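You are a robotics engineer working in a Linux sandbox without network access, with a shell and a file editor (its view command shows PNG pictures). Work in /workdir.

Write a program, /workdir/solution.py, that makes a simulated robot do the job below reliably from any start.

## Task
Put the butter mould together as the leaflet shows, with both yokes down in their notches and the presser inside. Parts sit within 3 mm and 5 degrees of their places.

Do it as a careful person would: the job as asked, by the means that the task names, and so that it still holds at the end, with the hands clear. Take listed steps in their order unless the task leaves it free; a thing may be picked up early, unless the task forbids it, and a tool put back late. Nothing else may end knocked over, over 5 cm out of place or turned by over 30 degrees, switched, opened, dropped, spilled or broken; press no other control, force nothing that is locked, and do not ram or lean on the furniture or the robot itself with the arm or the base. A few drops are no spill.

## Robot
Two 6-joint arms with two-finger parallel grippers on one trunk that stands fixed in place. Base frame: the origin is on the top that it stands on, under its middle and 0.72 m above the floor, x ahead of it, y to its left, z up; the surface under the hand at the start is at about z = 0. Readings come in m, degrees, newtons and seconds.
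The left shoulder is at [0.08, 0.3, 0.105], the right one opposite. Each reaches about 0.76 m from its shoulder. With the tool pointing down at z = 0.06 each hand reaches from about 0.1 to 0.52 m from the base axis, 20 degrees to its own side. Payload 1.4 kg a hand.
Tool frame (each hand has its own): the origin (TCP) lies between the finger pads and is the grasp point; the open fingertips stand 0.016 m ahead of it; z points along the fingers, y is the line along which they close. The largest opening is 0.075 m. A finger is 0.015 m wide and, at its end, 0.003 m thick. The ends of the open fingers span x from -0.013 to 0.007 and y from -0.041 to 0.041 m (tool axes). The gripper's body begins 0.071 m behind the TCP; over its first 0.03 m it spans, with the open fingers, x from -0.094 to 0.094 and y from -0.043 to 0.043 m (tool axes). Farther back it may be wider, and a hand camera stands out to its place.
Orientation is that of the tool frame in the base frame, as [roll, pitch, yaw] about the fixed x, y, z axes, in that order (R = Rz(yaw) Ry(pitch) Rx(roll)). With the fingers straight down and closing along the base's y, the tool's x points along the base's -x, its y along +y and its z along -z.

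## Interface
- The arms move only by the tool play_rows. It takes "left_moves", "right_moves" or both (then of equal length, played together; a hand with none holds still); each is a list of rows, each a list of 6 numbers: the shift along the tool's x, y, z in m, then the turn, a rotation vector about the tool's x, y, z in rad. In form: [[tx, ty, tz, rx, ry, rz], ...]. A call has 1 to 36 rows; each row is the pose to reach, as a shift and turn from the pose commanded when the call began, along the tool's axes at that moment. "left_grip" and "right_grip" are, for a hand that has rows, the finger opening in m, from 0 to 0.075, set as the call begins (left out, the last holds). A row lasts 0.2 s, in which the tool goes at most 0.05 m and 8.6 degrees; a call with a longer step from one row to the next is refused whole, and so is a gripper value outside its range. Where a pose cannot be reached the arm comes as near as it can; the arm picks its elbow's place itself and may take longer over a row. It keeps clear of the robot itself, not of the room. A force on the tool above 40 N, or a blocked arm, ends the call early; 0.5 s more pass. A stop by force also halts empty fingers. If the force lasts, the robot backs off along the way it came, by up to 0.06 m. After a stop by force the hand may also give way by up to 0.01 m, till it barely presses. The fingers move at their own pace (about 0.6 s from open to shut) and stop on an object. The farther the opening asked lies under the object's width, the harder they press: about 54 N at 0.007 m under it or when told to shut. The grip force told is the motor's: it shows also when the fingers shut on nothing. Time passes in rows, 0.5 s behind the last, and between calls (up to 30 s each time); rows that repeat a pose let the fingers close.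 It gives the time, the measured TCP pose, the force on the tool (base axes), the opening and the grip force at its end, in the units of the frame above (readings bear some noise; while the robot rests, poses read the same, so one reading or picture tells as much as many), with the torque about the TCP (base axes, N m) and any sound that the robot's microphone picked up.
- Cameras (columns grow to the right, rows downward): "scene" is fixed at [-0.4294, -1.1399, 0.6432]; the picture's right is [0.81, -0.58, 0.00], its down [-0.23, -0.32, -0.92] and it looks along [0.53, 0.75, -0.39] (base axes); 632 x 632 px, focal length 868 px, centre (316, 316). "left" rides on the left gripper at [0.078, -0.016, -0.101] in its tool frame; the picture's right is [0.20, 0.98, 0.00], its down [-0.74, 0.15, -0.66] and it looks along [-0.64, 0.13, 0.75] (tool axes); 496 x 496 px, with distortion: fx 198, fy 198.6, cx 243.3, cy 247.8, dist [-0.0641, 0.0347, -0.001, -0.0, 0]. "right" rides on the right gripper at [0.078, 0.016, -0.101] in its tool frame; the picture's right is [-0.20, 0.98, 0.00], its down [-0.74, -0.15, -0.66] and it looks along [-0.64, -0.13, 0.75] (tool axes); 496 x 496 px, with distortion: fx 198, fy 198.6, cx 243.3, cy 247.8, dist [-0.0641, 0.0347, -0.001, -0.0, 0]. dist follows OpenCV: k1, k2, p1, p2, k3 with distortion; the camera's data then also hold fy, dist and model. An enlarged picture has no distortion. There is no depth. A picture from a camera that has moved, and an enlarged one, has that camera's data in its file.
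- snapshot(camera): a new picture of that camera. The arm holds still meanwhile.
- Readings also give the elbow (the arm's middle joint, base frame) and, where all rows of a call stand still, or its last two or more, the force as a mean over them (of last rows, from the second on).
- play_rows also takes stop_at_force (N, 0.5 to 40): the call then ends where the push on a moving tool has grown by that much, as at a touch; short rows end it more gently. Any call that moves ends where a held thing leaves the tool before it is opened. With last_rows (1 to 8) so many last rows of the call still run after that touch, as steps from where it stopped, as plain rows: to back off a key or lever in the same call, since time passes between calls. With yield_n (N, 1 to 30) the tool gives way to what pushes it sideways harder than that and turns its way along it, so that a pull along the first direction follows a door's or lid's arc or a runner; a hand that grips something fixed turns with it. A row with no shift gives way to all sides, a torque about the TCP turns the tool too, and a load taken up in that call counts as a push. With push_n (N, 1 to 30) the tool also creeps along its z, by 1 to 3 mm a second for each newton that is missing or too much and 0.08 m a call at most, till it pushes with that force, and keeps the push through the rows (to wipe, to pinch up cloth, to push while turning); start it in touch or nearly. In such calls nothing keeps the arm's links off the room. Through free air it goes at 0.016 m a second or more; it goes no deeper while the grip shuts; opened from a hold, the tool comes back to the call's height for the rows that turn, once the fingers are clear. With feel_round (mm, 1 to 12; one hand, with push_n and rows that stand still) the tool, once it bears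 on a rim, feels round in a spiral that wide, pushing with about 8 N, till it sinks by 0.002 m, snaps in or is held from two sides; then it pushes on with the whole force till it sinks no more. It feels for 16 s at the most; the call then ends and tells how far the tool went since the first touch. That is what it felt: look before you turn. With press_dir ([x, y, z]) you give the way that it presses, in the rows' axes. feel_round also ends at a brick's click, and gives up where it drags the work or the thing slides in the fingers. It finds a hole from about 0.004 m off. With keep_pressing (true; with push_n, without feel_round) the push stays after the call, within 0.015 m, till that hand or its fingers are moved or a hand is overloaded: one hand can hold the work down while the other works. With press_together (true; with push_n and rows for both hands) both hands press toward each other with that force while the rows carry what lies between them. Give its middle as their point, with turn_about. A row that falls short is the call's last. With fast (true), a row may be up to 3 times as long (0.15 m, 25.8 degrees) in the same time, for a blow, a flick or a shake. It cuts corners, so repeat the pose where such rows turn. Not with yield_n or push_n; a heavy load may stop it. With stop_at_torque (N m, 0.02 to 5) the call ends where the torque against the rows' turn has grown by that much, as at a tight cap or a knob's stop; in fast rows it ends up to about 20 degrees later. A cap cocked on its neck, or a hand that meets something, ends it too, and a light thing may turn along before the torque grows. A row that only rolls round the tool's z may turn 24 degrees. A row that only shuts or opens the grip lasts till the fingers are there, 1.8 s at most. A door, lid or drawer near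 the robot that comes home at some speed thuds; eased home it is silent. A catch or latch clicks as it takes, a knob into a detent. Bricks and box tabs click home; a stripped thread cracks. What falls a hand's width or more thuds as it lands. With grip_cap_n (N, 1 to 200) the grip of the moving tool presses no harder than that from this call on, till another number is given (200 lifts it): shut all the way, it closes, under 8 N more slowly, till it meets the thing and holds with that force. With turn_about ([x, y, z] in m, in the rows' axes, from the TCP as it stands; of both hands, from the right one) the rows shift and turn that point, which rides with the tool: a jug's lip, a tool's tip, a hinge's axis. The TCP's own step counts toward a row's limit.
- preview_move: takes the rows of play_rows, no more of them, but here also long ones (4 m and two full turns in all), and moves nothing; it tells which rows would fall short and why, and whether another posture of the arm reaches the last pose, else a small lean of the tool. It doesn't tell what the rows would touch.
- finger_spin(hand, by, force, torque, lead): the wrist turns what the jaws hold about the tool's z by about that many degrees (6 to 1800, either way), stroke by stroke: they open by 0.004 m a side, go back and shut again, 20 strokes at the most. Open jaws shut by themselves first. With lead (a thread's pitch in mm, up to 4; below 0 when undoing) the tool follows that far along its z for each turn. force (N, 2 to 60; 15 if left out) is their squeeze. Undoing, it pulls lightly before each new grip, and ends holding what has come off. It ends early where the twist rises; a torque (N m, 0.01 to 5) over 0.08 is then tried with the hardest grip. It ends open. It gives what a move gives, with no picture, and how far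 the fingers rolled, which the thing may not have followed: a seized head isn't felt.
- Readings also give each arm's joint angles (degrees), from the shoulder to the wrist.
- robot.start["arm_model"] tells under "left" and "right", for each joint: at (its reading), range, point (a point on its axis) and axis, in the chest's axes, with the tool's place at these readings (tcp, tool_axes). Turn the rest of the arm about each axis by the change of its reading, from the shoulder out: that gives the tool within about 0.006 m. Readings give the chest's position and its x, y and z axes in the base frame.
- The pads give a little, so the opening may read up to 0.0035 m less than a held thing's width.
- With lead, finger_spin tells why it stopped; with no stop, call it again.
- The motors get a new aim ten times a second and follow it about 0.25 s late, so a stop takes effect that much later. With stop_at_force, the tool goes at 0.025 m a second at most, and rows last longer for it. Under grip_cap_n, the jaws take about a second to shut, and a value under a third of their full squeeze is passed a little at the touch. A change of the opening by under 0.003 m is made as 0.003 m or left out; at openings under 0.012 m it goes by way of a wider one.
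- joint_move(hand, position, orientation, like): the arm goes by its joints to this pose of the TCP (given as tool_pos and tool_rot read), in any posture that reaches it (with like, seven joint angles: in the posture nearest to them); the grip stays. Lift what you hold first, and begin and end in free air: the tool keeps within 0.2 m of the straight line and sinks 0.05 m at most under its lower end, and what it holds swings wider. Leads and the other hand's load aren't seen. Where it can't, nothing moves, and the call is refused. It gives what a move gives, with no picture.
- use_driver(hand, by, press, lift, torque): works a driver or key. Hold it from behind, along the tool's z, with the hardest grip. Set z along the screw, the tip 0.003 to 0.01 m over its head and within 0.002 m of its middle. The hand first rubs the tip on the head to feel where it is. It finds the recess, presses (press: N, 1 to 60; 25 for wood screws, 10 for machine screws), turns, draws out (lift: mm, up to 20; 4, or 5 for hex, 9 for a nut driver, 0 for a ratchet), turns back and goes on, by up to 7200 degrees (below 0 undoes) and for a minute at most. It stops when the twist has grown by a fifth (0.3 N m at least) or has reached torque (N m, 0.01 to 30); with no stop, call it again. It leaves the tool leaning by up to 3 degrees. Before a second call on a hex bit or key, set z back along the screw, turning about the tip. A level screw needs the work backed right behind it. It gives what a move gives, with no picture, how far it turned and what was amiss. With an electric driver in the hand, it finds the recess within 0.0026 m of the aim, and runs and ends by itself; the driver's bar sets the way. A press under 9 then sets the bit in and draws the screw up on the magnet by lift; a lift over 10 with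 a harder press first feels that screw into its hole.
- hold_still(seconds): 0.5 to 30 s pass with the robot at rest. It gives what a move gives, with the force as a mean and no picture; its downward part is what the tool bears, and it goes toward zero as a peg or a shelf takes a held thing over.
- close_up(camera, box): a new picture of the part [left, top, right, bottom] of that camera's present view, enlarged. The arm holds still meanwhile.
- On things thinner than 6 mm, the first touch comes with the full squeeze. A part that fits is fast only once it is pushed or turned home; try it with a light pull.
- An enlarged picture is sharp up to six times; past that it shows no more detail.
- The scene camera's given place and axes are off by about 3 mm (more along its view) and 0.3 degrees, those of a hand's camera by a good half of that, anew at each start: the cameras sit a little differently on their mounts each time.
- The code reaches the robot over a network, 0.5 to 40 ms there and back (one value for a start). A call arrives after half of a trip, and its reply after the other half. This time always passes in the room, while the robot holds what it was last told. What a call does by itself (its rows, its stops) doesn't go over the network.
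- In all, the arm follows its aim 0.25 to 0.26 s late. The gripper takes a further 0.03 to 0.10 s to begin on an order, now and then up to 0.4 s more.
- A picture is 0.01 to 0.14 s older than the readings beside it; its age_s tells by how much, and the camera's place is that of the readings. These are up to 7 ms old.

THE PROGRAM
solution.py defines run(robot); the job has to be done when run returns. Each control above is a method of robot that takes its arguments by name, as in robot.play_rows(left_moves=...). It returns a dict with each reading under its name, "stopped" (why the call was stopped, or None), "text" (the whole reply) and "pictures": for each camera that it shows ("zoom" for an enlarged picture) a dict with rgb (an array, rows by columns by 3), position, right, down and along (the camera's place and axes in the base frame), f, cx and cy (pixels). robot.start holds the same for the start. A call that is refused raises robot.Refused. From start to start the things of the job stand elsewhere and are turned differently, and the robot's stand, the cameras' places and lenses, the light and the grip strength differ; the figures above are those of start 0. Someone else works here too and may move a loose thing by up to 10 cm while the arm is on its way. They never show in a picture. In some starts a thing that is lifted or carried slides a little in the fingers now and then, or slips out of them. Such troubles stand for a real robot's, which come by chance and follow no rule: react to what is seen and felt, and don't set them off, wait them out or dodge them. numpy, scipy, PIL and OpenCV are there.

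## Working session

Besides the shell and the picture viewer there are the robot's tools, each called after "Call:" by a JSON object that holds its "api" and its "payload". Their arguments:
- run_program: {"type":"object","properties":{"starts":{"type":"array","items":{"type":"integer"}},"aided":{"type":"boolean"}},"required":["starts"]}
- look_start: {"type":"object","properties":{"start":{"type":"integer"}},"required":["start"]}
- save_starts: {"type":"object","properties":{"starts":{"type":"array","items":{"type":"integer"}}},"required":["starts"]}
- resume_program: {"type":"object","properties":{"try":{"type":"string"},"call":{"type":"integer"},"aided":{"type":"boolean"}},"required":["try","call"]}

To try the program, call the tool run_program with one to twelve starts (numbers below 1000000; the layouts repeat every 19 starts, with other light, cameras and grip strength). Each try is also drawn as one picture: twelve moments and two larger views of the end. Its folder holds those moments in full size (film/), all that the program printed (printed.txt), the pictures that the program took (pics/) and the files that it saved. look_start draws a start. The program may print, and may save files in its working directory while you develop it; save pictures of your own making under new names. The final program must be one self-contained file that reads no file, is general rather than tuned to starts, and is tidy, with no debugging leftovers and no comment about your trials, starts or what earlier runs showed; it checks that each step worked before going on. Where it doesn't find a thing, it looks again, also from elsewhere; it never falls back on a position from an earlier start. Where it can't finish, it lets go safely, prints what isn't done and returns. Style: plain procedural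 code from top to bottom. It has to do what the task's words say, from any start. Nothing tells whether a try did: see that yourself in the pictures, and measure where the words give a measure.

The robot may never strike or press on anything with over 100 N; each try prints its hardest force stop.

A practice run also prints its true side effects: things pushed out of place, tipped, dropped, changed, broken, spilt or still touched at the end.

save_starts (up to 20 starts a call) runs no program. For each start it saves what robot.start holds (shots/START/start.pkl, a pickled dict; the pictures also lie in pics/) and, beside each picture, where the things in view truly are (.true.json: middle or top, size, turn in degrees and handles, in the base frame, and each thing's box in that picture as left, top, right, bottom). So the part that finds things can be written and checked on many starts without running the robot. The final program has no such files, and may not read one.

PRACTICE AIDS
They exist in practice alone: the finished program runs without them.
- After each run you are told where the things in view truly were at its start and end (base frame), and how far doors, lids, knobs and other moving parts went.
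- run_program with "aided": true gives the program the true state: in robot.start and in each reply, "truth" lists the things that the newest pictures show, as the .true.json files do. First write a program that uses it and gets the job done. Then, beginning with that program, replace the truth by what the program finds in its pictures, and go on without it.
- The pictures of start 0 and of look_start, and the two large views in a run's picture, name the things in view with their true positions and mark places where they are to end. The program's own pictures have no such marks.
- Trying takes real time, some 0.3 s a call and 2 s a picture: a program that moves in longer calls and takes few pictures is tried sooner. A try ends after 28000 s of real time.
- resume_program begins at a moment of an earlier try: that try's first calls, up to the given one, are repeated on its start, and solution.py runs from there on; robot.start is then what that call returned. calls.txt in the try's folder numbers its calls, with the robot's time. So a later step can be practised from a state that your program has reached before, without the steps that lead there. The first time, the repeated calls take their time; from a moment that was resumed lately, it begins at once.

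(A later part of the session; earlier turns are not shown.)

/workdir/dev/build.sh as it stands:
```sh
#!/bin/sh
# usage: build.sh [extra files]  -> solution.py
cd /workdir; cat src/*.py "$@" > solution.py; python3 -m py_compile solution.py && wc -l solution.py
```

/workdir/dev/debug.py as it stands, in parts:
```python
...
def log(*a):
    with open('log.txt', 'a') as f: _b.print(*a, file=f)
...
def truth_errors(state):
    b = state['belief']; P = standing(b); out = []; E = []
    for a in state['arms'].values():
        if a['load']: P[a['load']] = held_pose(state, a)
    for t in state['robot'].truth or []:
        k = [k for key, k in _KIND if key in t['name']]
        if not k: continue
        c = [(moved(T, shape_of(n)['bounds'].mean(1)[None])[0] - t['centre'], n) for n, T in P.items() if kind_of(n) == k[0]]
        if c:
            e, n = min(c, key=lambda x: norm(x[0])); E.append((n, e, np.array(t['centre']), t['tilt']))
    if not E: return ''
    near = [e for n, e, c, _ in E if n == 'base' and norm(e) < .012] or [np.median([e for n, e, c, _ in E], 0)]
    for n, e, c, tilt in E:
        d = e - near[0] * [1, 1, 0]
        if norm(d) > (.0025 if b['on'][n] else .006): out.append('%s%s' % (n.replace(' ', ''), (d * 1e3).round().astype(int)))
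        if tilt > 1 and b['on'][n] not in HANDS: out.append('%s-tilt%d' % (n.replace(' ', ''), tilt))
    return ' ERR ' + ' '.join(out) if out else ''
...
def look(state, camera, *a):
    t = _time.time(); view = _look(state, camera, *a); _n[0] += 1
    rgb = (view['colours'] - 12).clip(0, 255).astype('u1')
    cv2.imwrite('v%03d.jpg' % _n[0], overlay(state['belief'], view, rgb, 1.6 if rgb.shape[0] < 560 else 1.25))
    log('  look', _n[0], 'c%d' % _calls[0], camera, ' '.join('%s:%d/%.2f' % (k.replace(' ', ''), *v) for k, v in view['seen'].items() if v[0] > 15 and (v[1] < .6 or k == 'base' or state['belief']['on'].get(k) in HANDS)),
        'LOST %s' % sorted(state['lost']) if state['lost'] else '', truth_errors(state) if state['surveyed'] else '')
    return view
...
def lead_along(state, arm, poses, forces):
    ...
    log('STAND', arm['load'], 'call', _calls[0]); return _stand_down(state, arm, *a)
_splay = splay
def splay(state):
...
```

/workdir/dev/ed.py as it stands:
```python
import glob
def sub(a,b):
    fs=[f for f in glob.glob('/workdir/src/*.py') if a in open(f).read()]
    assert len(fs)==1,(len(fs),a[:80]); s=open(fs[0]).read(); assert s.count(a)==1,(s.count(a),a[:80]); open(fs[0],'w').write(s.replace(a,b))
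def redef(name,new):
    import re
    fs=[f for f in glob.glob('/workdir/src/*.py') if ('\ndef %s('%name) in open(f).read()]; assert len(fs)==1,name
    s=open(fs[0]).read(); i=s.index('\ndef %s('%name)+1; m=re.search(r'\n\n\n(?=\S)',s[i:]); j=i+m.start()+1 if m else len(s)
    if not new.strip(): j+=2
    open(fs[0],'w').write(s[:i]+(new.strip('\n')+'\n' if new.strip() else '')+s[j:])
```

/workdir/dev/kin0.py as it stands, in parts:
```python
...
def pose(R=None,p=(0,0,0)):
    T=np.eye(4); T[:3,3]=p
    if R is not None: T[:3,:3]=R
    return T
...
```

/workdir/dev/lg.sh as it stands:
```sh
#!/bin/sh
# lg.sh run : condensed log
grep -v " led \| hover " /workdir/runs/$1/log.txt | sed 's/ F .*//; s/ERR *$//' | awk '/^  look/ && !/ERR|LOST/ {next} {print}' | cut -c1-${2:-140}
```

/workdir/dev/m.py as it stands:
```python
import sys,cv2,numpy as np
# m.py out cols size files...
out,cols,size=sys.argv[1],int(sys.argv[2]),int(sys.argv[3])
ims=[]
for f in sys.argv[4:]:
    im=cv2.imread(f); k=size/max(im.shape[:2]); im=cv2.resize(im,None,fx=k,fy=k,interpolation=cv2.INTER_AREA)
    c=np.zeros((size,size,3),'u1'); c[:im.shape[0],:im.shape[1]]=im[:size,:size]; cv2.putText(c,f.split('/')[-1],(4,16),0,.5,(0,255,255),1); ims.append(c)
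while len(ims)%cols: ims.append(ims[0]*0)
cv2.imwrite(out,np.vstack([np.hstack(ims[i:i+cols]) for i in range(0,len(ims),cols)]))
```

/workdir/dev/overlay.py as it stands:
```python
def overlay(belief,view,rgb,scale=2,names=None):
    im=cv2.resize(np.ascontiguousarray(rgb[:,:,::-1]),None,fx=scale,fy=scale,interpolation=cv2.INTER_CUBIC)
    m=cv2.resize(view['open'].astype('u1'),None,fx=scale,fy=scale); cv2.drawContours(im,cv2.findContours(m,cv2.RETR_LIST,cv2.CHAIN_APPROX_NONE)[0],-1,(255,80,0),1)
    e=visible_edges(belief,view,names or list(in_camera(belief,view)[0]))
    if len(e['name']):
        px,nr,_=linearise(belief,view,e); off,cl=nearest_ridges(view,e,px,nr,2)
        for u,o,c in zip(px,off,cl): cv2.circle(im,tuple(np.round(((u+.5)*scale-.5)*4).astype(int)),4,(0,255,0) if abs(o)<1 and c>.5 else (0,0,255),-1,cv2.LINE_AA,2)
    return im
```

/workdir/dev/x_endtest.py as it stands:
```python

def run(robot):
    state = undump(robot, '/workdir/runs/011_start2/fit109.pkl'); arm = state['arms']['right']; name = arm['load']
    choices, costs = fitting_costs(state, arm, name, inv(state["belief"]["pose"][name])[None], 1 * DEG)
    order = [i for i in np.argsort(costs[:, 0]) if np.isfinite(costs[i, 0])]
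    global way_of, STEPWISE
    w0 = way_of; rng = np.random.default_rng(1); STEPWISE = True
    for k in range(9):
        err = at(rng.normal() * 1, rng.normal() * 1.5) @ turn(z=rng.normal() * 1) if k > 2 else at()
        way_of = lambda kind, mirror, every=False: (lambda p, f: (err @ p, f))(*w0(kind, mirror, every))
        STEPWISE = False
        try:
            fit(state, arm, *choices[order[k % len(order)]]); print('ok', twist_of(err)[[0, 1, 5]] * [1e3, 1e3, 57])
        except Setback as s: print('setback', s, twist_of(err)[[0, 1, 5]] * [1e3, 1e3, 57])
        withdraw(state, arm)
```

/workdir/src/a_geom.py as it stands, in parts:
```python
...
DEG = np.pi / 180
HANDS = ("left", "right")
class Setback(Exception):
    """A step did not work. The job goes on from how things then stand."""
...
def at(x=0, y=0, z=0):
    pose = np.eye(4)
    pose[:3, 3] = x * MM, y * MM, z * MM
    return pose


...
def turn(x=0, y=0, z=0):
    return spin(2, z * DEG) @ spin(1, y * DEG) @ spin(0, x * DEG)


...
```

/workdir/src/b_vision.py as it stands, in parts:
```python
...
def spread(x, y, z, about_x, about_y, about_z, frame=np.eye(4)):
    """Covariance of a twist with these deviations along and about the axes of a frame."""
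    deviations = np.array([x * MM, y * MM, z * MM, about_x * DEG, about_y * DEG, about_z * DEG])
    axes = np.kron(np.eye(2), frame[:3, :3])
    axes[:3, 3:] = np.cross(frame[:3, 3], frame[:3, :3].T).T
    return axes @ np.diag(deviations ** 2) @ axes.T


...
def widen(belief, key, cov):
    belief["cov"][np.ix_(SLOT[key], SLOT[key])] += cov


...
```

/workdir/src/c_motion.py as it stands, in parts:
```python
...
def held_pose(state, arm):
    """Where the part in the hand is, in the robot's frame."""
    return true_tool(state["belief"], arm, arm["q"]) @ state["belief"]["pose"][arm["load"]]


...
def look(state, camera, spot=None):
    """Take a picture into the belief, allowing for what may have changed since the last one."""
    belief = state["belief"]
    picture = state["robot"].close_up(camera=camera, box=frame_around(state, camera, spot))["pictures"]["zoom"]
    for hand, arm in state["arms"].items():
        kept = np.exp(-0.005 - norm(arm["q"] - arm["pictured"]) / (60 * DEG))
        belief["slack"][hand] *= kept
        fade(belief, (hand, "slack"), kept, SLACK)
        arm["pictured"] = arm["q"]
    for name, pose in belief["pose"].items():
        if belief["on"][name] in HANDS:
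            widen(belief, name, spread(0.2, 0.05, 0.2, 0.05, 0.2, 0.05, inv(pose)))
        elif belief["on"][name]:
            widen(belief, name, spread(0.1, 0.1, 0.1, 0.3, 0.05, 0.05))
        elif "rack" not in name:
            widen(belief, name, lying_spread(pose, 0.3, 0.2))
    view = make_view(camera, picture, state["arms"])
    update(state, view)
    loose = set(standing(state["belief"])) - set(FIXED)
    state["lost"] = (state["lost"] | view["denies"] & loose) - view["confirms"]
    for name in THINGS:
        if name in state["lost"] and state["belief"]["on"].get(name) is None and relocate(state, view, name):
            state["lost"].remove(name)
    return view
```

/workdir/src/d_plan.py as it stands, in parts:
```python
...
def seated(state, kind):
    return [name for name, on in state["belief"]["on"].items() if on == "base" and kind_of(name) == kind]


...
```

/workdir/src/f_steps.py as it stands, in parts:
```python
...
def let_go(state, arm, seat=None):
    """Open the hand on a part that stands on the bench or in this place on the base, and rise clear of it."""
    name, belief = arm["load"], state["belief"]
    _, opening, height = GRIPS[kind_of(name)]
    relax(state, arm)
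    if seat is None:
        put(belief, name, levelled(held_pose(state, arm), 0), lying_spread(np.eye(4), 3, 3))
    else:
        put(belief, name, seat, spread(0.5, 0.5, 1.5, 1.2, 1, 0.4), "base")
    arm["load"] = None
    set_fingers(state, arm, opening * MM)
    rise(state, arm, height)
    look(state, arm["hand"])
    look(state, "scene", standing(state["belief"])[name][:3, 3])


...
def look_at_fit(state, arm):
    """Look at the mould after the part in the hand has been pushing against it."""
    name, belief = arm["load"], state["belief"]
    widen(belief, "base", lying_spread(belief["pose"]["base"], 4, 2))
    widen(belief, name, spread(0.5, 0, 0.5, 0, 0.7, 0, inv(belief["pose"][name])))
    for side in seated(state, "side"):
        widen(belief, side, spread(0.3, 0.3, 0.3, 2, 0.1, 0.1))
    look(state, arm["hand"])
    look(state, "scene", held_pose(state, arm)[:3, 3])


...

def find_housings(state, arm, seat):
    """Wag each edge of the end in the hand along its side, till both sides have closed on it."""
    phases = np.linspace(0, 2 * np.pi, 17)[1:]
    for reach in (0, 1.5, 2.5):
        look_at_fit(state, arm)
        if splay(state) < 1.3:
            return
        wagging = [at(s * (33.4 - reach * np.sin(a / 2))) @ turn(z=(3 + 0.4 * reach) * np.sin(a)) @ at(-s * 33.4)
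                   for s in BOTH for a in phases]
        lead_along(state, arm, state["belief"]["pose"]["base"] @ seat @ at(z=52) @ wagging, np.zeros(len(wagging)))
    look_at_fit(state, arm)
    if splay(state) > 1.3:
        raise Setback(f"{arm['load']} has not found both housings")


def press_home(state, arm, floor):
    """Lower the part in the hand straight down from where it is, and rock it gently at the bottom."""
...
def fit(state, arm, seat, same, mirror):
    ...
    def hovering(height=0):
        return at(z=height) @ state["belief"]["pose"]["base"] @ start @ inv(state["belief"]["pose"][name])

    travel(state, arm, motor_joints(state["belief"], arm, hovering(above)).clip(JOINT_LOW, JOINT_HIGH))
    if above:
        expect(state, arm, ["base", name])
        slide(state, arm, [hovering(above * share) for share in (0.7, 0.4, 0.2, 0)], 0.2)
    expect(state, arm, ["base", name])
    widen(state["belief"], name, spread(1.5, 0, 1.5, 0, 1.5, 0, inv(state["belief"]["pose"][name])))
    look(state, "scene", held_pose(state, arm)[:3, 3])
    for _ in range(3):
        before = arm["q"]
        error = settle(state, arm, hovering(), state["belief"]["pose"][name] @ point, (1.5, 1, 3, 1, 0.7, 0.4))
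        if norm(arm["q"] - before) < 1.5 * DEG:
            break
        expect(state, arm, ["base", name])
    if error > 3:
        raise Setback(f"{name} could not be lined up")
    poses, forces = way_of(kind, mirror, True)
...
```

View /workdir/dev/a.png

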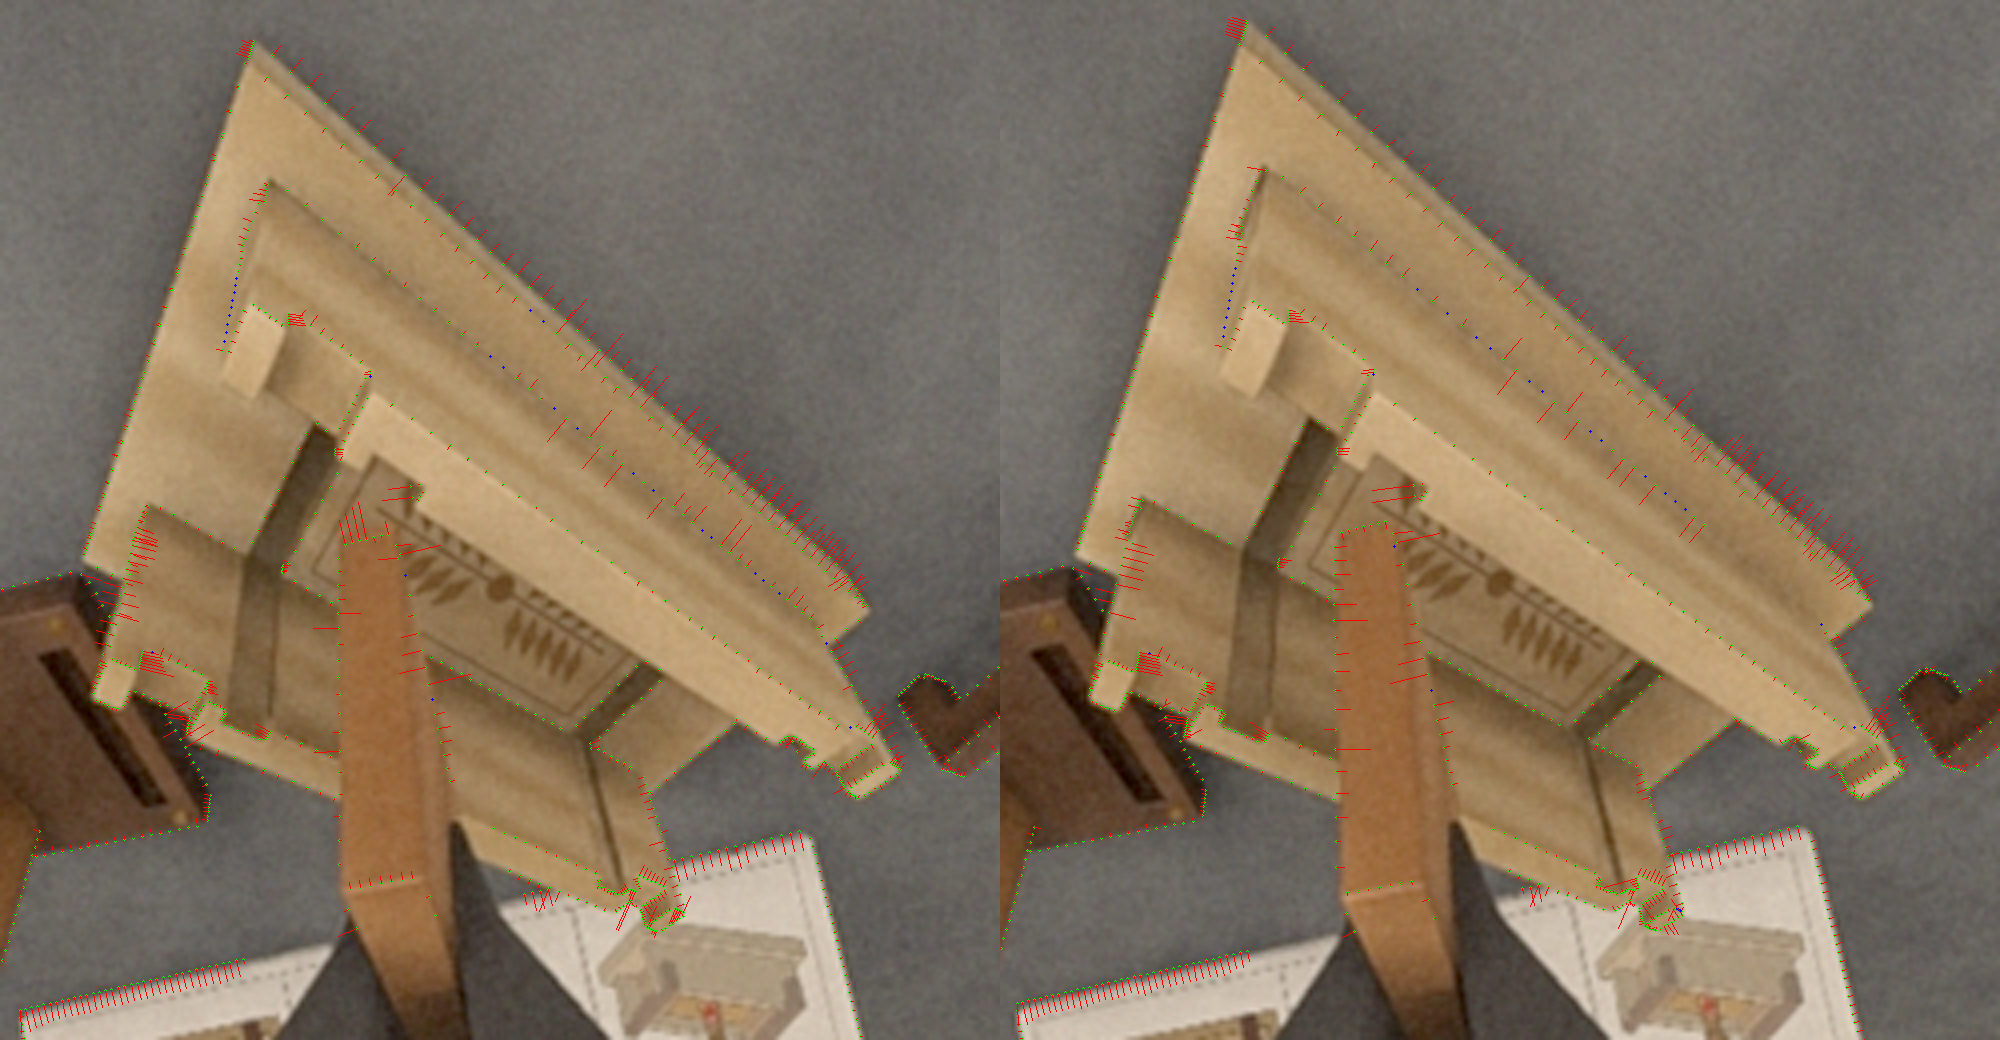

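```bash
cd /workdir && python3 - <<'E'
import sys; sys.path.insert(0,'/workdir/dev')
from ed import *
sub('''    widen(state["belief"], name, spread(1.5, 0, 1.5, 0, 1.5, 0, inv(state["belief"]["pose"][name])))
    look(state, "scene", held_pose(state, arm)[:3, 3])
''','''    look(state, "scene", held_pose(state, arm)[:3, 3])
''')
sub('''    widen(belief, name, spread(0.5, 0, 0.5, 0, 0.7, 0, inv(belief["pose"][name])))
''','')
sub('''    name, belief = arm["load"], state["belief"]
    widen(belief, "base", lying''','''    belief = state["belief"]
    widen(belief, "base", lying''')
sub('''        kept = np.exp(-0.005 - norm(''','''        kept = np.exp(-0.05 - norm(''')
redef('splay','''
def leans(state, seat):
    """How many degrees the sides lean outward: the one ahead of an end's place, and the one behind it."""
    poses = [inv(seat) @ state["belief"]["pose"][side] for side in seated(state, "side")]
    ahead, behind = sorted(poses, key=lambda pose: -pose[0, 3])
    return ahead[0, 2] / DEG, -behind[0, 2] / DEG
''')
redef('find_housings','''
def find_housings(state, arm, seat):
    """Wag each edge of the end in the hand along its side, midway between the two, till both have closed on it."""
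    aside = 0
    for sweep in (3, 3, 4, 5, None):
        look_at_fit(state, arm)
        ahead, behind = leans(state, seat)
        if ahead + behind < 1.3:
            return
        if sweep is None:
            raise Setback(f"{arm['load']} has not found both housings")
        aside = np.clip(aside - 0.5 * (ahead - behind), -3, 3)
        wagging = [at(aside + s * 33.4, 0, 52) @ turn(z=sweep * np.sin(phase)) @ at(-s * 33.4)
                   for s in BOTH for phase in np.linspace(0, 2 * np.pi, 17)[1:]]
        lead_along(state, arm, state["belief"]["pose"]["base"] @ seat @ wagging, np.zeros(len(wagging)))
''')
s=open('/workdir/dev/debug.py').read()
s=s[:s.index('_splay = splay')]+'''_leans = leans
def leans(state, seat):
    r = _leans(state, seat); log('      leans %.1f %.1f' % r); return r
'''
s=s.replace('''        if norm(d) > (.0025 if b['on'][n] else .006): out.append('%s%s' % (n.replace(' ', ''), (d * 1e3).round().astype(int)))''','''        if b['on'][n] in HANDS: d = d @ P[n][:3, :3]
        if norm(d) > (.002 if b['on'][n] else .006): out.append('%s%s' % (n.replace(' ', ''), (d * 1e3).round().astype(int)))''')
open('/workdir/dev/debug.py','w').write(s)
E
dev/build.sh dev/debug.py dev/x_endtest.py
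```

```text
1710 solution.py
```

Call:
{"api": "resume_program", "payload": {"try": "011_start2", "call": 109, "aided": true}}

```text
start 2: the program ran to its end; ended at 533 s after 171 calls; force stops 0; side effects: bm end0 is still touched; picture: runs/016_start2/film.png
truly, at the start (base frame, m): carved mould base middle [0.299, -0.201, 0.011], turned -135.0 degrees; mould side middle [0.345, 0.118, 0.046], turned 0.0 degrees; mould end middle [0.325, -0.334, 0.046], turned -90.0 degrees; mould yoke middle [0.168, 0.181, 0.019], turned 124.0 degrees; mould side middle [0.345, 0.062, 0.046], turned 0.0 degrees; mould end middle [0.325, -0.386, 0.046], turned -90.0 degrees; mould yoke middle [0.349, -0.02, 0.019], turned -122.0 degrees; butter presser middle [0.303, -0.484, 0.05], turned -167.0 degrees; leaflet middle [0.58, -0.271, 0.133], turned -84.0 degrees; cream crock middle [0.685, 0.35, 0.075], turned -90.0 degrees; butter crock middle [0.695, -0.61, 0.045], turned -90.0 degrees
truly, at the end (base frame, m): carved mould base middle [0.299, -0.198, 0.011], turned -135.0 degrees; mould side middle [0.324, -0.223, 0.05], turned -135.0 degrees; mould end middle [0.348, -0.152, 0.146], turned 45.0 degrees; mould yoke middle [0.168, 0.181, 0.019], turned 124.0 degrees; mould side middle [0.274, -0.172, 0.05], turned 45.0 degrees; mould end middle [0.325, -0.386, 0.046], turned -90.0 degrees; mould yoke middle [0.349, -0.02, 0.019], turned -122.0 degrees; butter presser middle [0.303, -0.484, 0.05], turned -167.0 degrees; leaflet middle [0.58, -0.271, 0.133], turned -84.0 degrees
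[16] ok [0. 0. 0.]
[36] ok [0. 0. 0.]
[53] ok [0. 0. 0.]
[75] ok [0.3 1.2 0.3]
[94] ok [-1.3  1.4  0.4]
[112] ok [-0.5  0.9  0.4]
[132] ok [0.3 0.  0.5]
[149] ok [-0.7 -0.2 -0.5]
[169] ok [ 0.6  0.1 -0.3]
```

```bash
cd /workdir && dev/lg.sh 016_start2 | grep -v "^  look.*LOST" | cut -c1-120 | grep -v "scene" | head -90
```

```text
 fit end 1 call 0 right (1, 1) hold [ 0.2 -1.  54.8]
  look 1 c2 right base:321/0.72 end1:56/0.80   ERR end1[-2 -1 -1]
  look 3 c6 right base:237/0.85 end1:38/0.74   ERR end1[ 1 -2 -2] side2-tilt4
      leans -0.1 4.3
  look 5 c9 right base:233/0.91 end1:37/0.68   ERR end1[ 1 -1 -2]
      leans -0.3 0.5
  look 7 c15 right base:150/0.91   ERR end1[ 1 -1 -2] yoke2[6 2 0]
      end [-1.8  0.7 -1.8] [-0.5 -0.  -0.1]
  base moved [-0.   0.4] -0.2 q [ 18. -19. 132.  57.  16.  64.]
>>> [16] ok [0. 0. 0.]
 fit end 1 call 18 right (1, 1) hold [-1.  -1.3 55.7]
  look 9 c20 right base:222/0.86 end1:54/0.76   ERR end1[ 1 -1 -2]
  look 11 c25 right base:254/0.83 end1:37/0.78   ERR end1[ 3 -1 -2] side2-tilt3
      leans -0.7 3.3
  look 13 c28 right base:251/0.85 end1:37/0.70   ERR end1[ 3  0 -1]
      leans -0.7 0.9
  look 15 c35 right base:169/0.84   ERR end1[ 3 -1 -2] yoke2[6 3 0]
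      end [ 1.5 -1.2 -1.3] [0.2 0.1 0.1]
  base moved [ 0.1 -0. ] 0.0 q [ 29.   7. 109.  57.  17.  75.]
>>> [36] ok [0. 0. 0.]
 fit end 1 call 38 right (-1, 1) hold [-1.2 -1.4 55.3]
  look 17 c41 right base:124/0.98 end1:54/0.70   ERR end1[ 1 -1 -2]
      leans 0.3 0.7
      end [ 1.6 -0.1 -0.1] [ 0.4 -0.7  0. ]
  base moved [-0.1 -0.3] -0.1 q [  28.   11.  105.   67.  -14. -106.]
>>> [53] ok [0. 0. 0.]
 fit end 1 call 55 right (1, 1) hold [-0.2 -1.5 54.5]
  look 26 c64 right base:245/0.96 end1:40/0.68   ERR side2-tilt2
      leans -0.4 1.9
      leans -0.2 0.2
      end [-0.7  1.1 -0.7] [0.1 0.2 0.1]
  base moved [ 0. -0.] 0.1 q [ 19. -18. 132.  57.  16.  65.]
>>> [75] ok [0.3 1.2 0.3]
 fit end 1 call 77 right (1, 1) hold [-0.1 -1.5 54.4]
  look 34 c83 right base:253/0.92 end1:37/0.70   ERR end1[ 3 -1  0] side2-tilt2
      leans -0.6 2.1
  look 36 c86 right base:248/0.88 end1:36/0.72   ERR end1[3 0 0]
      leans -0.8 1.1
  look 38 c93 right base:170/0.89   ERR end1[ 2  0 -1]
      end [ 1.1 -1.  -0.6] [0.2 0.2 0.1]
  base moved [0.1 0.1] -0.0 q [ 29.   8. 108.  57.  17.  75.]
>>> [94] ok [-1.3  1.4  0.4]
 fit end 1 call 96 right (-1, 1) hold [-0.8 -1.6 54.4]
  look 42 c104 right base:197/0.93 siderack:99/0.57 end1:40/0.60   ERR yoke2[4 4 0]
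      leans 0.3 0.2
  look 44 c111 right base:122/0.93 siderack:83/0.51   ERR yoke2[4 4 0]
      end [ 0.8 -0.2  0.6] [ 0.3 -0.7  0. ]
  base moved [-0.1 -0.2] -0.0 q [  28.   11.  105.   67.  -14. -106.]
>>> [112] ok [-0.5  0.9  0.4]
 fit end 1 call 114 right (1, 1) hold [-0.  -1.5 53.9]
  look 48 c121 right base:246/0.90 end1:40/0.75   ERR side2-tilt3
      leans -0.6 2.5
  look 50 c124 right base:233/0.99 end1:39/0.67   ERR yoke2[6 3 0]
      leans -0.3 0.2
      end [-0.7  0.4 -0.2] [-0.3  0.1 -0.1]
  base moved [0. 0.] 0.0 q [ 19. -18. 132.  57.  16.  65.]
>>> [132] ok [0.3 0.  0.5]
 fit end 1 call 134 right (1, 1) hold [-0.1 -1.6 53.9]
  look 54 c136 right base:220/0.84 end1:56/0.79   ERR end1[ 0 -2 -1]
  look 56 c141 right base:254/0.94 end1:38/0.66   ERR end1[ 3  0 -1] side2-tilt2
      leans -0.8 1.8
  look 58 c148 right base:172/0.91   ERR end1[ 3 -1 -1]
      end [ 1.4 -1.2 -0.7] [ 0.4  0.1 -0.5]
  base moved [0.1 0. ] -0.0 q [ 29.   8. 108.  57.  17.  75.]
>>> [149] ok [-0.7 -0.2 -0.5]
 fit end 1 call 151 right (-1, 1) hold [-0.8 -1.7 54.1]
  look 60 c154 right base:125/0.95 end1:53/0.64   ERR yoke2[4 4 0]
  look 62 c158 right base:245/0.78 siderack:98/0.53 end1:43/0.55   ERR side1-tilt6 yoke2[5 5 0]
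      leans 0.4 5.8
      leans 0.3 0.2
  look 66 c168 right base:149/0.87 siderack:83/0.49   ERR yoke2[4 4 0]
      end [ 1.5 -0.3  0.1] [ 0.5 -0.4  0.2]
  base moved [-0.1 -0.3] -0.0 q [  28.   11.  105.   67.  -14. -106.]
>>> [169] ok [ 0.6  0.1 -0.3]
```

```bash
cd /workdir && dev/build.sh dev/debug.py
```

```text
1695 solution.py
```

Call:
{"api": "run_program", "payload": {"starts": [2,3,5,6], "aided": true}}

```text
start 2: the program ran to its end; ended at 991 s after 420 calls; force stops 0; side effects: bm end0 is still touched; picture: runs/017_start2/film.png
truly, at the start (base frame, m): carved mould base middle [0.299, -0.201, 0.011], turned -135.0 degrees; mould side middle [0.345, 0.118, 0.046], turned 0.0 degrees; mould end middle [0.325, -0.334, 0.046], turned -90.0 degrees; mould yoke middle [0.168, 0.181, 0.019], turned 124.0 degrees; mould side middle [0.345, 0.062, 0.046], turned 0.0 degrees; mould end middle [0.325, -0.386, 0.046], turned -90.0 degrees; mould yoke middle [0.349, -0.02, 0.019], turned -122.0 degrees; butter presser middle [0.303, -0.484, 0.05], turned -167.0 degrees; leaflet middle [0.58, -0.271, 0.133], turned -84.0 degrees; cream crock middle [0.685, 0.35, 0.075], turned -90.0 degrees; butter crock middle [0.695, -0.61, 0.045], turned -90.0 degrees
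truly, at the end (base frame, m): carved mould base middle [0.199, -0.531, 0.046], turned 164.0 degrees; mould side middle [0.176, -0.561, 0.082], turned 164.0 degrees; mould end middle [0.22, -0.474, 0.18], turned -138.0 degrees; mould yoke middle [0.168, 0.181, 0.019], turned 124.0 degrees; mould side middle [0.196, -0.492, 0.082], turned -16.0 degrees; mould end middle [0.24, -0.541, 0.103], turned 164.0 degrees; mould yoke middle [0.247, -0.544, 0.134], turned 164.0 degrees; butter presser middle [0.329, -0.565, 0.022], turned -164.0 degrees; leaflet middle [0.58, -0.271, 0.133], turned -84.0 degrees
[210] Setback: no grasp found for end 2
[256] Setback: end 1 did not go home
[277] Setback: end 1 has not found both housings
[282] Setback: base is not seen where it should be
[318] Setback: not found: base
[352] Setback: not found: base, end 2
[386] Setback: not found: base, end 2
[420] Setback: not found: base, end 2
[420] Not in place: end 1, end 2, yoke 2, presser

start 3: the program ran to its end; ended at 574 s after 303 calls; force stops 0; side effects: none; picture: runs/017_start3/film.png
truly, at the start (base frame, m): carved mould base middle [0.278, -0.187, 0.011], turned -140.0 degrees; mould side middle [0.345, 0.018, 0.046], turned 0.0 degrees; mould end middle [0.325, -0.434, 0.046], turned -90.0 degrees; mould yoke middle [0.314, 0.086, 0.019], turned -107.0 degrees; mould side middle [0.345, -0.038, 0.046], turned 0.0 degrees; mould end middle [0.325, -0.486, 0.046], turned -90.0 degrees; mould yoke middle [0.486, 0.122, 0.019], turned -144.0 degrees; butter presser middle [0.53, -0.467, 0.05], turned 65.0 degrees; cream crock middle [0.685, 0.25, 0.075], turned -90.0 degrees
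truly, at the end (base frame, m): carved mould base middle [0.277, -0.185, 0.011], turned -141.0 degrees; mould side middle [0.3, -0.213, 0.05], turned -141.0 degrees; mould yoke middle [0.338, -0.136, 0.076], turned 39.0 degrees; mould side middle [0.255, -0.157, 0.05], turned 39.0 degrees; mould end middle [0.231, -0.223, 0.05], turned -141.0 degrees; mould yoke middle [0.217, -0.235, 0.076], turned 39.0 degrees; butter presser middle [0.53, -0.467, 0.05], turned 65.0 degrees
[195] Setback: yoke 1 did not go home
[279] Setback: no grasp found for end 2
[283] Setback: no grasp found for end 2
[287] Setback: no grasp found for end 2
[291] Setback: no grasp found for end 2
[295] Setback: no grasp found for end 2
[299] Setback: no grasp found for end 2
[303] Setback: no grasp found for end 2
[303] Not in place: end 2, presser

start 5: the program ran to its end; ended at 498 s after 273 calls; force stops 0; side effects: none; picture: runs/017_start5/film.png
truly, at the start (base frame, m): carved mould base middle [0.236, 0.029, 0.011], turned 15.0 degrees; mould side middle [0.345, 0.268, 0.046], turned 0.0 degrees; mould end middle [0.325, -0.184, 0.046], turned -90.0 degrees; mould yoke middle [0.213, 0.345, 0.019], turned 89.0 degrees; mould side middle [0.345, 0.212, 0.046], turned 0.0 degrees; mould end middle [0.325, -0.236, 0.046], turned -90.0 degrees; mould yoke middle [0.444, -0.033, 0.019], turned -179.0 degrees; butter presser middle [0.237, -0.408, 0.05], turned 47.0 degrees; leaflet middle [0.615, 0.016, 0.133], turned -97.0 degrees; butter crock middle [0.695, -0.46, 0.045], turned -90.0 degrees; cream crock middle [0.685, 0.5, 0.075], turned -90.0 degrees
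truly, at the end (base frame, m): carved mould base middle [0.235, 0.033, 0.011], turned 15.0 degrees; mould side middle [0.225, 0.068, 0.05], turned 15.0 degrees; mould end middle [0.293, 0.048, 0.05], turned 15.0 degrees; mould yoke middle [0.31, 0.052, 0.076], turned 15.0 degrees; mould side middle [0.244, -0.002, 0.05], turned -165.0 degrees; mould end middle [0.176, 0.018, 0.05], turned 15.0 degrees; mould yoke middle [0.159, 0.013, 0.076], turned -165.0 degrees; butter presser middle [0.234, 0.031, 0.072], turned -165.0 degrees
[273] Not in place: nothing

start 6: the program ran to its end; ended at 324 s after 157 calls; force stops 0; side effects: none; picture: runs/017_start6/film.png
truly, at the start (base frame, m): carved mould base middle [0.396, -0.184, 0.011], turned -129.0 degrees; mould side middle [0.345, 0.068, 0.046], turned 0.0 degrees; mould end middle [0.325, -0.384, 0.046], turned -90.0 degrees; mould yoke middle [0.47, 0.238, 0.019], turned 111.0 degrees; mould side middle [0.345, 0.012, 0.046], turned 0.0 degrees; mould end middle [0.325, -0.436, 0.046], turned -90.0 degrees; mould yoke middle [0.346, 0.124, 0.019], turned 95.0 degrees; butter presser middle [0.349, -0.586, 0.05], turned 72.0 degrees; leaflet middle [0.648, -0.266, 0.133], turned -85.0 degrees; cream crock middle [0.685, 0.3, 0.075], turned -90.0 degrees
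truly, at the end (base frame, m): carved mould base middle [0.393, -0.194, 0.011], turned -130.0 degrees; mould side middle [0.33, -0.12, 0.006], turned 49.0 degrees; mould end middle [0.325, -0.384, 0.046], turned -90.0 degrees; mould yoke middle [0.47, 0.238, 0.019], turned 111.0 degrees; mould side middle [0.345, 0.017, 0.046], turned 0.0 degrees; mould end middle [0.325, -0.436, 0.046], turned -90.0 degrees; mould yoke middle [0.346, 0.124, 0.019], turned 95.0 degrees; butter presser middle [0.349, -0.586, 0.05], turned 72.0 degrees; leaflet middle [0.648, -0.266, 0.133], turned -85.0 degrees; cream crock middle [0.685, 0.3, 0.075], turned -90.0 degrees
[27] Setback: side 2 is not seen where it should be
[40] Setback: side 2 is not between the fingers
[76] Setback: side 1 did not go home
[84] Setback: side 1 is not seen where it should be
[103] Setback: side 1 did not go home
[129] Setback: side 1 did not go home
[149] Setback: side 1 is not between the fingers
[157] Setback: side 2 is not between the fingers
[157] Not in place: side 1, side 2, end 1, end 2, yoke 1, yoke 2, presser
```

```bash
cd /workdir; dev/lg.sh 017_start6 170 | head -90
```

```text
  (relocate 7.3s)
  look 5 c16 right base:377/0.37 siderack:71/0.04 side1:151/0.42 side2:233/0.46 endrack:31/0.00 leaflet:63/0.00 yoke1:136/0.30 yoke2:16/0.19 LOST ['side 1', 'side 2'] 
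  look 6 c18 right base:461/0.22 siderack:89/0.17 side1:218/0.22 side2:197/0.16 endrack:70/0.06 end1:79/0.03 end2:79/0.05 leaflet:121/0.02 presser:38/0.08 yoke1:141/0.32 
  look 7 c20 right base:404/0.97 leaflet:87/0.17 LOST ['end 1', 'side 1', 'side 2'] 
  look 8 c23 left base:242/1.00 LOST ['end 1'] 
TAKE side 2 right call 23 [ 0.  0. 52.] [ 0.3  0.  -1. ]
  look 9 c26 right base:494/0.11 side1:220/0.04 side2:203/0.01 yoke1:70/0.40 yoke2:107/0.30 LOST ['end 1', 'side 1', 'side 2', 'yoke 2']  ERR base[-21  35   0] yoke1[-142
  look 10 c27 scene base:266/0.11 side2:122/0.34 LOST ['base', 'end 1', 'side 1', 'side 2', 'yoke 2']  ERR base[-21  35   0] yoke1[-142  -78    0]
>>> [27] Setback: side 2 is not seen where it should be
  look 11 c31 scene base:629/0.99   ERR yoke1[-122 -114    0]
  look 12 c33 left base:384/0.96   ERR yoke1[-122 -114    0]
TAKE side 2 right call 33 [ 0.  0. 52.] [ 0.4  0.  -0.9]
  look 13 c36 right base:444/0.14 siderack:57/0.00 side2:190/0.02 LOST ['side 2']  ERR base[-10  24   0] side1[-7 24  0] yoke1[-119 -114    0]
  look 14 c37 scene base:150/0.99   ERR side1[-10  24   0] yoke1[-122 -114    0]
  look 15 c40 right base:348/0.99 siderack:53/0.02 side2:178/0.01 LOST ['side 2']  ERR base[-10  23   0] side1[-8 24  0] yoke1[-119 -114    0] side2[ 4 -5  0] side2-tilt9
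>>> [40] Setback: side 2 is not between the fingers
TAKE side 1 right call 42 [ 0.  0. 52.] [ 0.4  0.  -0.9]
  look 16 c44 right base:290/1.00 side2:183/0.03 LOST ['side 2']  ERR base[-9 24  0] side1[-14  21   0] yoke1[-114 -140    0] side2[ 4 -5  0] side2-tilt9 yoke2[  5 -26   
  look 17 c47 right base:59/1.00 siderack:17/0.24 side2:81/0.15 LOST ['side 2']  ERR base[-8 24  0] side1[-13  21   0] yoke1[-113 -140    0] side2[ 4 -5  0] side2-tilt9 y
  settle [ 0.2 -1.3  0.7] [-0.2 -0.8  0. ]
  look 18 c55 right base:261/1.00 siderack:21/0.00 side1:127/0.87 side2:183/0.08 LOST ['side 2']  ERR base[-8 24  0] side1[-13  21   1] yoke1[-114 -140    0] side2[ 4 -5 
 fit side 1 call 57 right (1, 1) hold [ 0.5  0.1 51. ]
  look 19 c59 right base:279/0.74 siderack:81/0.05 side1:107/0.91 side2:208/0.01 yoke1:32/0.00 yoke2:32/0.00 LOST ['side 2']  ERR base[-7 23  0] side1[11 20  2] yoke1[-11
  look 20 c61 right base:310/0.75 siderack:77/0.06 side1:89/0.67 side2:196/0.11 LOST ['side 2']  ERR base[-7 23  0] side1[13 20  2] yoke1[-113 -140    0] side2[ 4 -5  0] 
  look 21 c62 scene base:513/0.92 side1:20/0.05 LOST ['side 2']  ERR side1[11 21  3] yoke1[-116 -140    0] side2-tilt9 yoke2[  3 -27   0]
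  look 22 c67 right base:275/0.37 siderack:88/0.05 side1:98/0.70 LOST ['base']  ERR side1[ 9 19  2] yoke1[-116 -140    0] side2[-10  25   0] side2-tilt9 yoke2[  3 -27   0
  look 23 c68 scene base:432/0.97 side2:81/0.07 yoke1:38/0.03 yoke2:32/0.03 LOST ['side 2']  ERR side1[ 8 18  2] yoke1[-116 -141    0] side2[-10  24   0] side2-tilt9 yoke
  look 24 c75 right base:347/0.97 siderack:82/0.01 side1:97/0.48   ERR base[-2 18  0] side1[11 15 -2] yoke1[-111 -141    0] side2[-5 24 -1] side2-tilt9 yoke2[  8 -27   0]
  look 25 c76 scene base:417/0.98 side2:18/0.00   ERR side1[ 8 18 -1] yoke1[-116 -141    0] side2[-10  24  -1] side2-tilt9 yoke2[  3 -27   0]
      end [20.7 -1.4  9.6] [-0.3 -0.4  0. ]
  base moved [-13.6 -22.7] -1.9 q [ 22.   5. 111.  38. -10. -24.]
>>> [76] Setback: side 1 did not go home
 fit side 1 call 78 right (1, -1) hold [ 0.7 -0.6 50.8]
  look 26 c80 right base:185/0.06 siderack:100/0.06 side1:113/0.72 LOST ['base']  ERR side1[ 9 14 -3] yoke1[-116 -141    0] side2[-10  24  -1] side2-tilt9 yoke2[  3 -27  
  look 27 c81 scene base:448/0.98 yoke1:26/0.00   ERR side1[ 7 16 -3] yoke2[-123 -128    0] side2[-10  24  -1] side2-tilt9 yoke2[  1 -14   0]
  look 28 c83 right base:334/0.98 siderack:96/0.14 side1:109/0.16   ERR base[-1 17  0] side1[10 12  4] yoke2[-119 -128    0] side2[-7 23 -1] side2-tilt9 yoke2[  5 -14   0
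  look 29 c84 scene base:384/0.97 side2:124/0.07 yoke1:40/0.00 LOST ['side 2', 'yoke 1']  ERR side1[ 8 14  5] yoke2[-123 -128    0] side2[-10  23  -1] side2-tilt9 yoke2[ 
      end [-6.3 -0.7 19.6] [-5.7  3.2  0.7]
  base moved [-0.2  0.1] 0.0 q [ 18.   5. 106.  49. -15. -26.]
>>> [84] Setback: side 1 is not seen where it should be
 fit side 1 call 86 right (-1, -1) hold [ 0.7 -0.5 50.6]
  look 30 c88 right base:286/0.99 siderack:99/0.13 side1:107/0.98   ERR end1[  2 -15  -1] yoke1[-5 18  0] side2[-5  8 -1] side2-tilt9 end2[  2 -15  -1] yoke2[  6 -29   0]
  look 31 c90 right base:305/0.99 siderack:86/0.10 side1:124/0.62   ERR end1[  3 -16  -1] yoke1[-5 17  0] side2[-6  7 -1] side2-tilt9 end2[  2 -15  -1] yoke2[  6 -30   0]
  look 32 c91 scene base:441/0.98 siderack:21/0.57 yoke2:27/0.00   ERR side1[ 8 14 -1] yoke1[-10  32   0] side2[-10  11  -1] side2-tilt9 yoke2[  1 -14   0]
  look 33 c93 right base:313/0.87 siderack:95/0.27 side1:94/0.64   ERR end1[  3 -10  -1] yoke1[-4 19  0] side2-tilt9 end2[  3 -10  -1] yoke2[  7 -24   0] presser[  3 -10 
  look 34 c96 right base:264/0.98 siderack:84/0.29 side1:125/0.59   ERR side1[-1  1 -1] end1[  3 -11  -1] yoke1[-5 18  0] side2-tilt9 end2[  3 -10  -1] yoke2[  7 -24   0]
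  look 35 c102 right base:262/1.00 siderack:72/0.31 side1:95/0.66   ERR side1[-1  1 -2] end1[  4 -11  -1] yoke1[-5 18  0] side2-tilt9 end2[  3 -11  -1] yoke2[  7 -25   0]
  look 36 c103 scene base:415/0.96   ERR side1[ 4 13 -1] yoke1[-11  28   0] side2[-11  11   0] side2-tilt9 yoke2[  1 -14   0]
      end [ -3.  -10.6  -0.3] [ 0.9 -0.2  1.8]
  base moved [-8.7 -3.2] 0.1 q [ 24.   1. 115.  40.  -9. -25.]
>>> [103] Setback: side 1 did not go home
 fit side 1 call 105 right (-1, 1) hold [ 1.1 -0.6 56.6]
  look 37 c107 right base:299/0.17 siderack:95/0.13 side1:107/0.93 LOST ['base']  ERR side1[ 1 12 -1] yoke1[-11  25   0] side2[-11  12   0] side2-tilt9 yoke2[  1 -14   0]
  look 38 c108 scene base:442/0.96   ERR side1[ 0 13 -1] yoke1[-12  25   0] side2[-11  12   0] side2-tilt9 yoke2[  1 -14   0]
  look 39 c110 right base:301/1.00 siderack:94/0.23 side1:129/0.82   ERR end1[ 5 -8 -1] yoke1[-5 16  0] side2[-5  4  0] side2-tilt9 end2[ 4 -8 -1] yoke2[  9 -22   0] pres
  look 40 c111 scene base:406/0.96 side1:26/0.69   ERR side1[-1 12  7] yoke1[-12  23   0] side2[-12  12   0] side2-tilt9 yoke2[  1 -14   0]
  settle [ 3.8 -1.2 -2.6] [ 0.  -0.7  0. ]
  look 41 c116 right base:288/0.98 siderack:93/0.14 side1:124/0.48   ERR side1[-2  1  2] end1[ 6 -8 -1] yoke1[-4 15  0] side2-tilt9 end2[ 5 -8 -1] yoke2[ 10 -22   0] pres
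  look 42 c120 right base:300/0.99 siderack:92/0.13 side1:91/0.76   ERR end1[ 6 -9 -1] yoke1[-4 15  0] side2-tilt9 end2[ 5 -8 -1] yoke2[ 10 -22   0] presser[ 5 -9  0]
  look 43 c123 right base:310/0.85 siderack:91/0.19 side1:90/0.82   ERR end1[ 6 -8 -1] yoke1[-4 15  0] side2[-4  4  0] side2-tilt9 end2[ 5 -8 -1] yoke2[ 10 -22   0] press
  look 44 c128 right base:239/0.95 siderack:70/0.29 side1:97/0.29   ERR end1[ 6 -7 -1] yoke1[-4 16  0] side2[-5  5  0] side2-tilt9 end2[ 5 -7 -1] yoke2[ 10 -21   0] press
  look 45 c129 scene base:462/0.95   ERR side1[ 1 13  1] yoke1[-13  23   0] side2[-13  12   0] side2-tilt9 yoke2[  1 -13   0]
      end [0.1 9.9 2.3] [-0.2 -0.4 -1.8]
  base moved [-0.9  0.9] -0.3 q [ 23.   3. 113.  42.  -9. -25.]
>>> [129] Setback: side 1 did not go home
STAND side 1 call 131
  look 46 c133 right base:402/0.99 siderack:69/0.26 side1:143/0.98 side2:190/0.37 LOST ['side 2']  ERR side1[-2  1  0] end1[  8 -14  -1] yoke1[-1 11  0] side2-tilt9 end2[
  look 47 c139 right base:422/0.99 siderack:75/0.23 side2:173/0.54   ERR end1[  7 -11  -1] yoke1[-4 11  0] side2-tilt9 end2[  6 -11  -1] yoke2[ 11 -25   0] presser[  6 -1
  look 48 c140 scene base:591/0.98   ERR yoke1[-12  22   0] side2[-13  13   0] side2-tilt9 yoke2[  2 -13   0]
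TAKE side 1 right call 142 [ 0.  0. 52.] [ 0.1  0.  -1. ]
  look 49 c144 right base:480/0.99 siderack:54/0.17 side1:328/0.02 yoke2:39/0.31   ERR end1[ 7 -9 -1] yoke1[-3 12  0] side2-tilt9 end2[ 7 -9 -1] yoke2[ 11 -22   0] presse
  look 50 c145 scene base:546/1.00   ERR yoke1[-12  21   0] side2[-12  14   0] side2-tilt9 yoke2[  2 -13   0]
  look 51 c149 right base:397/0.97 siderack:68/0.24 side1:309/0.00 LOST ['side 1']  ERR side1[ 14 -12  -1] side1-tilt7 end1[ 8 -8 -1] yoke1[-3 12  0] side2[-3  6  0] side
>>> [149] Setback: side 1 is not between the fingers
TAKE side 2 right call 151 [ 0.  0. 52.] [ 0.1  0.  -1. ]
  look 52 c153 right base:217/0.96 siderack:117/0.10 side1:155/0.11 side2:207/0.59 yoke2:137/0.00 LOST ['side 1']  ERR side1[ 9 -3 31] side1-tilt90 end1[  8 -10  -1] yoke
  look 53 c157 right siderack:100/0.15 side1:95/0.16 side2:142/0.39 LOST ['side 1', 'side 2']  ERR side1[ 9 -3 31] side1-tilt90 end1[  8 -10  -1] yoke1[-5  8  0] side2-ti
>>> [157] Setback: side 2 is not between the fingers
>>> [157] Not in place: side 1, side 2, end 1, end 2, yoke 1, yoke 2, presser
```

View /workdir/runs/017_start6/film.png

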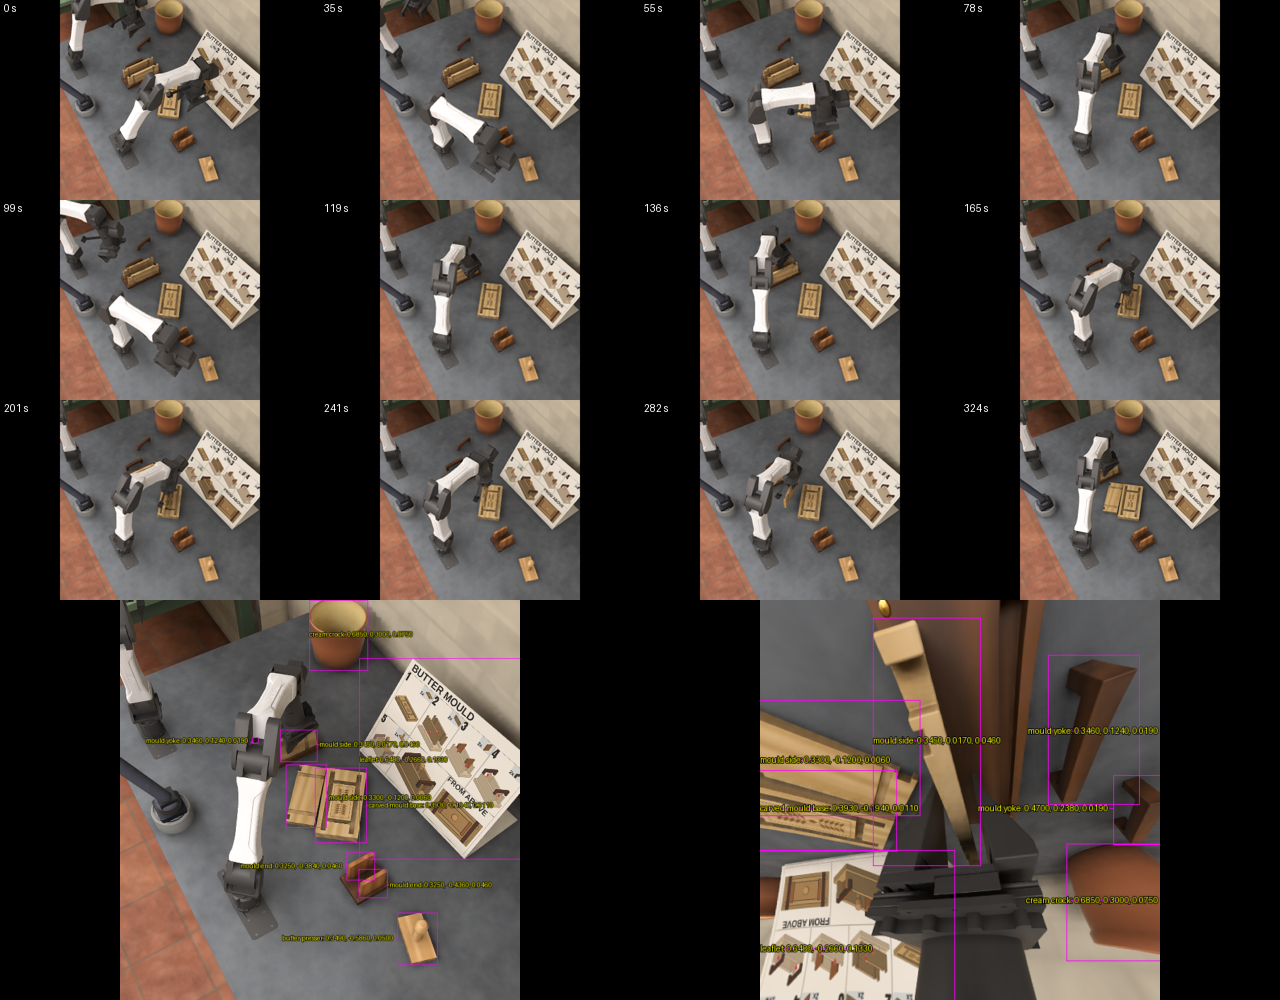

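```bash
cd /workdir && head -12 runs/017_start6/log.txt | cut -c1-220; python3 dev/m.py dev/a.png 3 600 runs/017_start6/v00[1-9].jpg
```

```text
  (relocate 7.3s)
  look 1 c7 scene   
  look 2 c9 left base:389/0.96  
  look 3 c11 left base:278/0.94 leaflet:93/0.49  
  look 4 c13 left   
  look 5 c16 right base:377/0.37 siderack:71/0.04 side1:151/0.42 side2:233/0.46 endrack:31/0.00 leaflet:63/0.00 yoke1:136/0.30 yoke2:16/0.19 LOST ['side 1', 'side 2'] 
  look 6 c18 right base:461/0.22 siderack:89/0.17 side1:218/0.22 side2:197/0.16 endrack:70/0.06 end1:79/0.03 end2:79/0.05 leaflet:121/0.02 presser:38/0.08 yoke1:141/0.32 LOST ['end 1', 'side 1', 'side 2'] 
  look 7 c20 right base:404/0.97 leaflet:87/0.17 LOST ['end 1', 'side 1', 'side 2'] 
  look 8 c23 left base:242/1.00 LOST ['end 1'] 
TAKE side 2 right call 23 [ 0.  0. 52.] [ 0.3  0.  -1. ]
  look 9 c26 right base:494/0.11 side1:220/0.04 side2:203/0.01 yoke1:70/0.40 yoke2:107/0.30 LOST ['end 1', 'side 1', 'side 2', 'yoke 2']  ERR base[-21  35   0] yoke1[-142  -78    0]
  look 10 c27 scene base:266/0.11 side2:122/0.34 LOST ['base', 'end 1', 'side 1', 'side 2', 'yoke 2']  ERR base[-21  35   0] yoke1[-142  -78    0]
```

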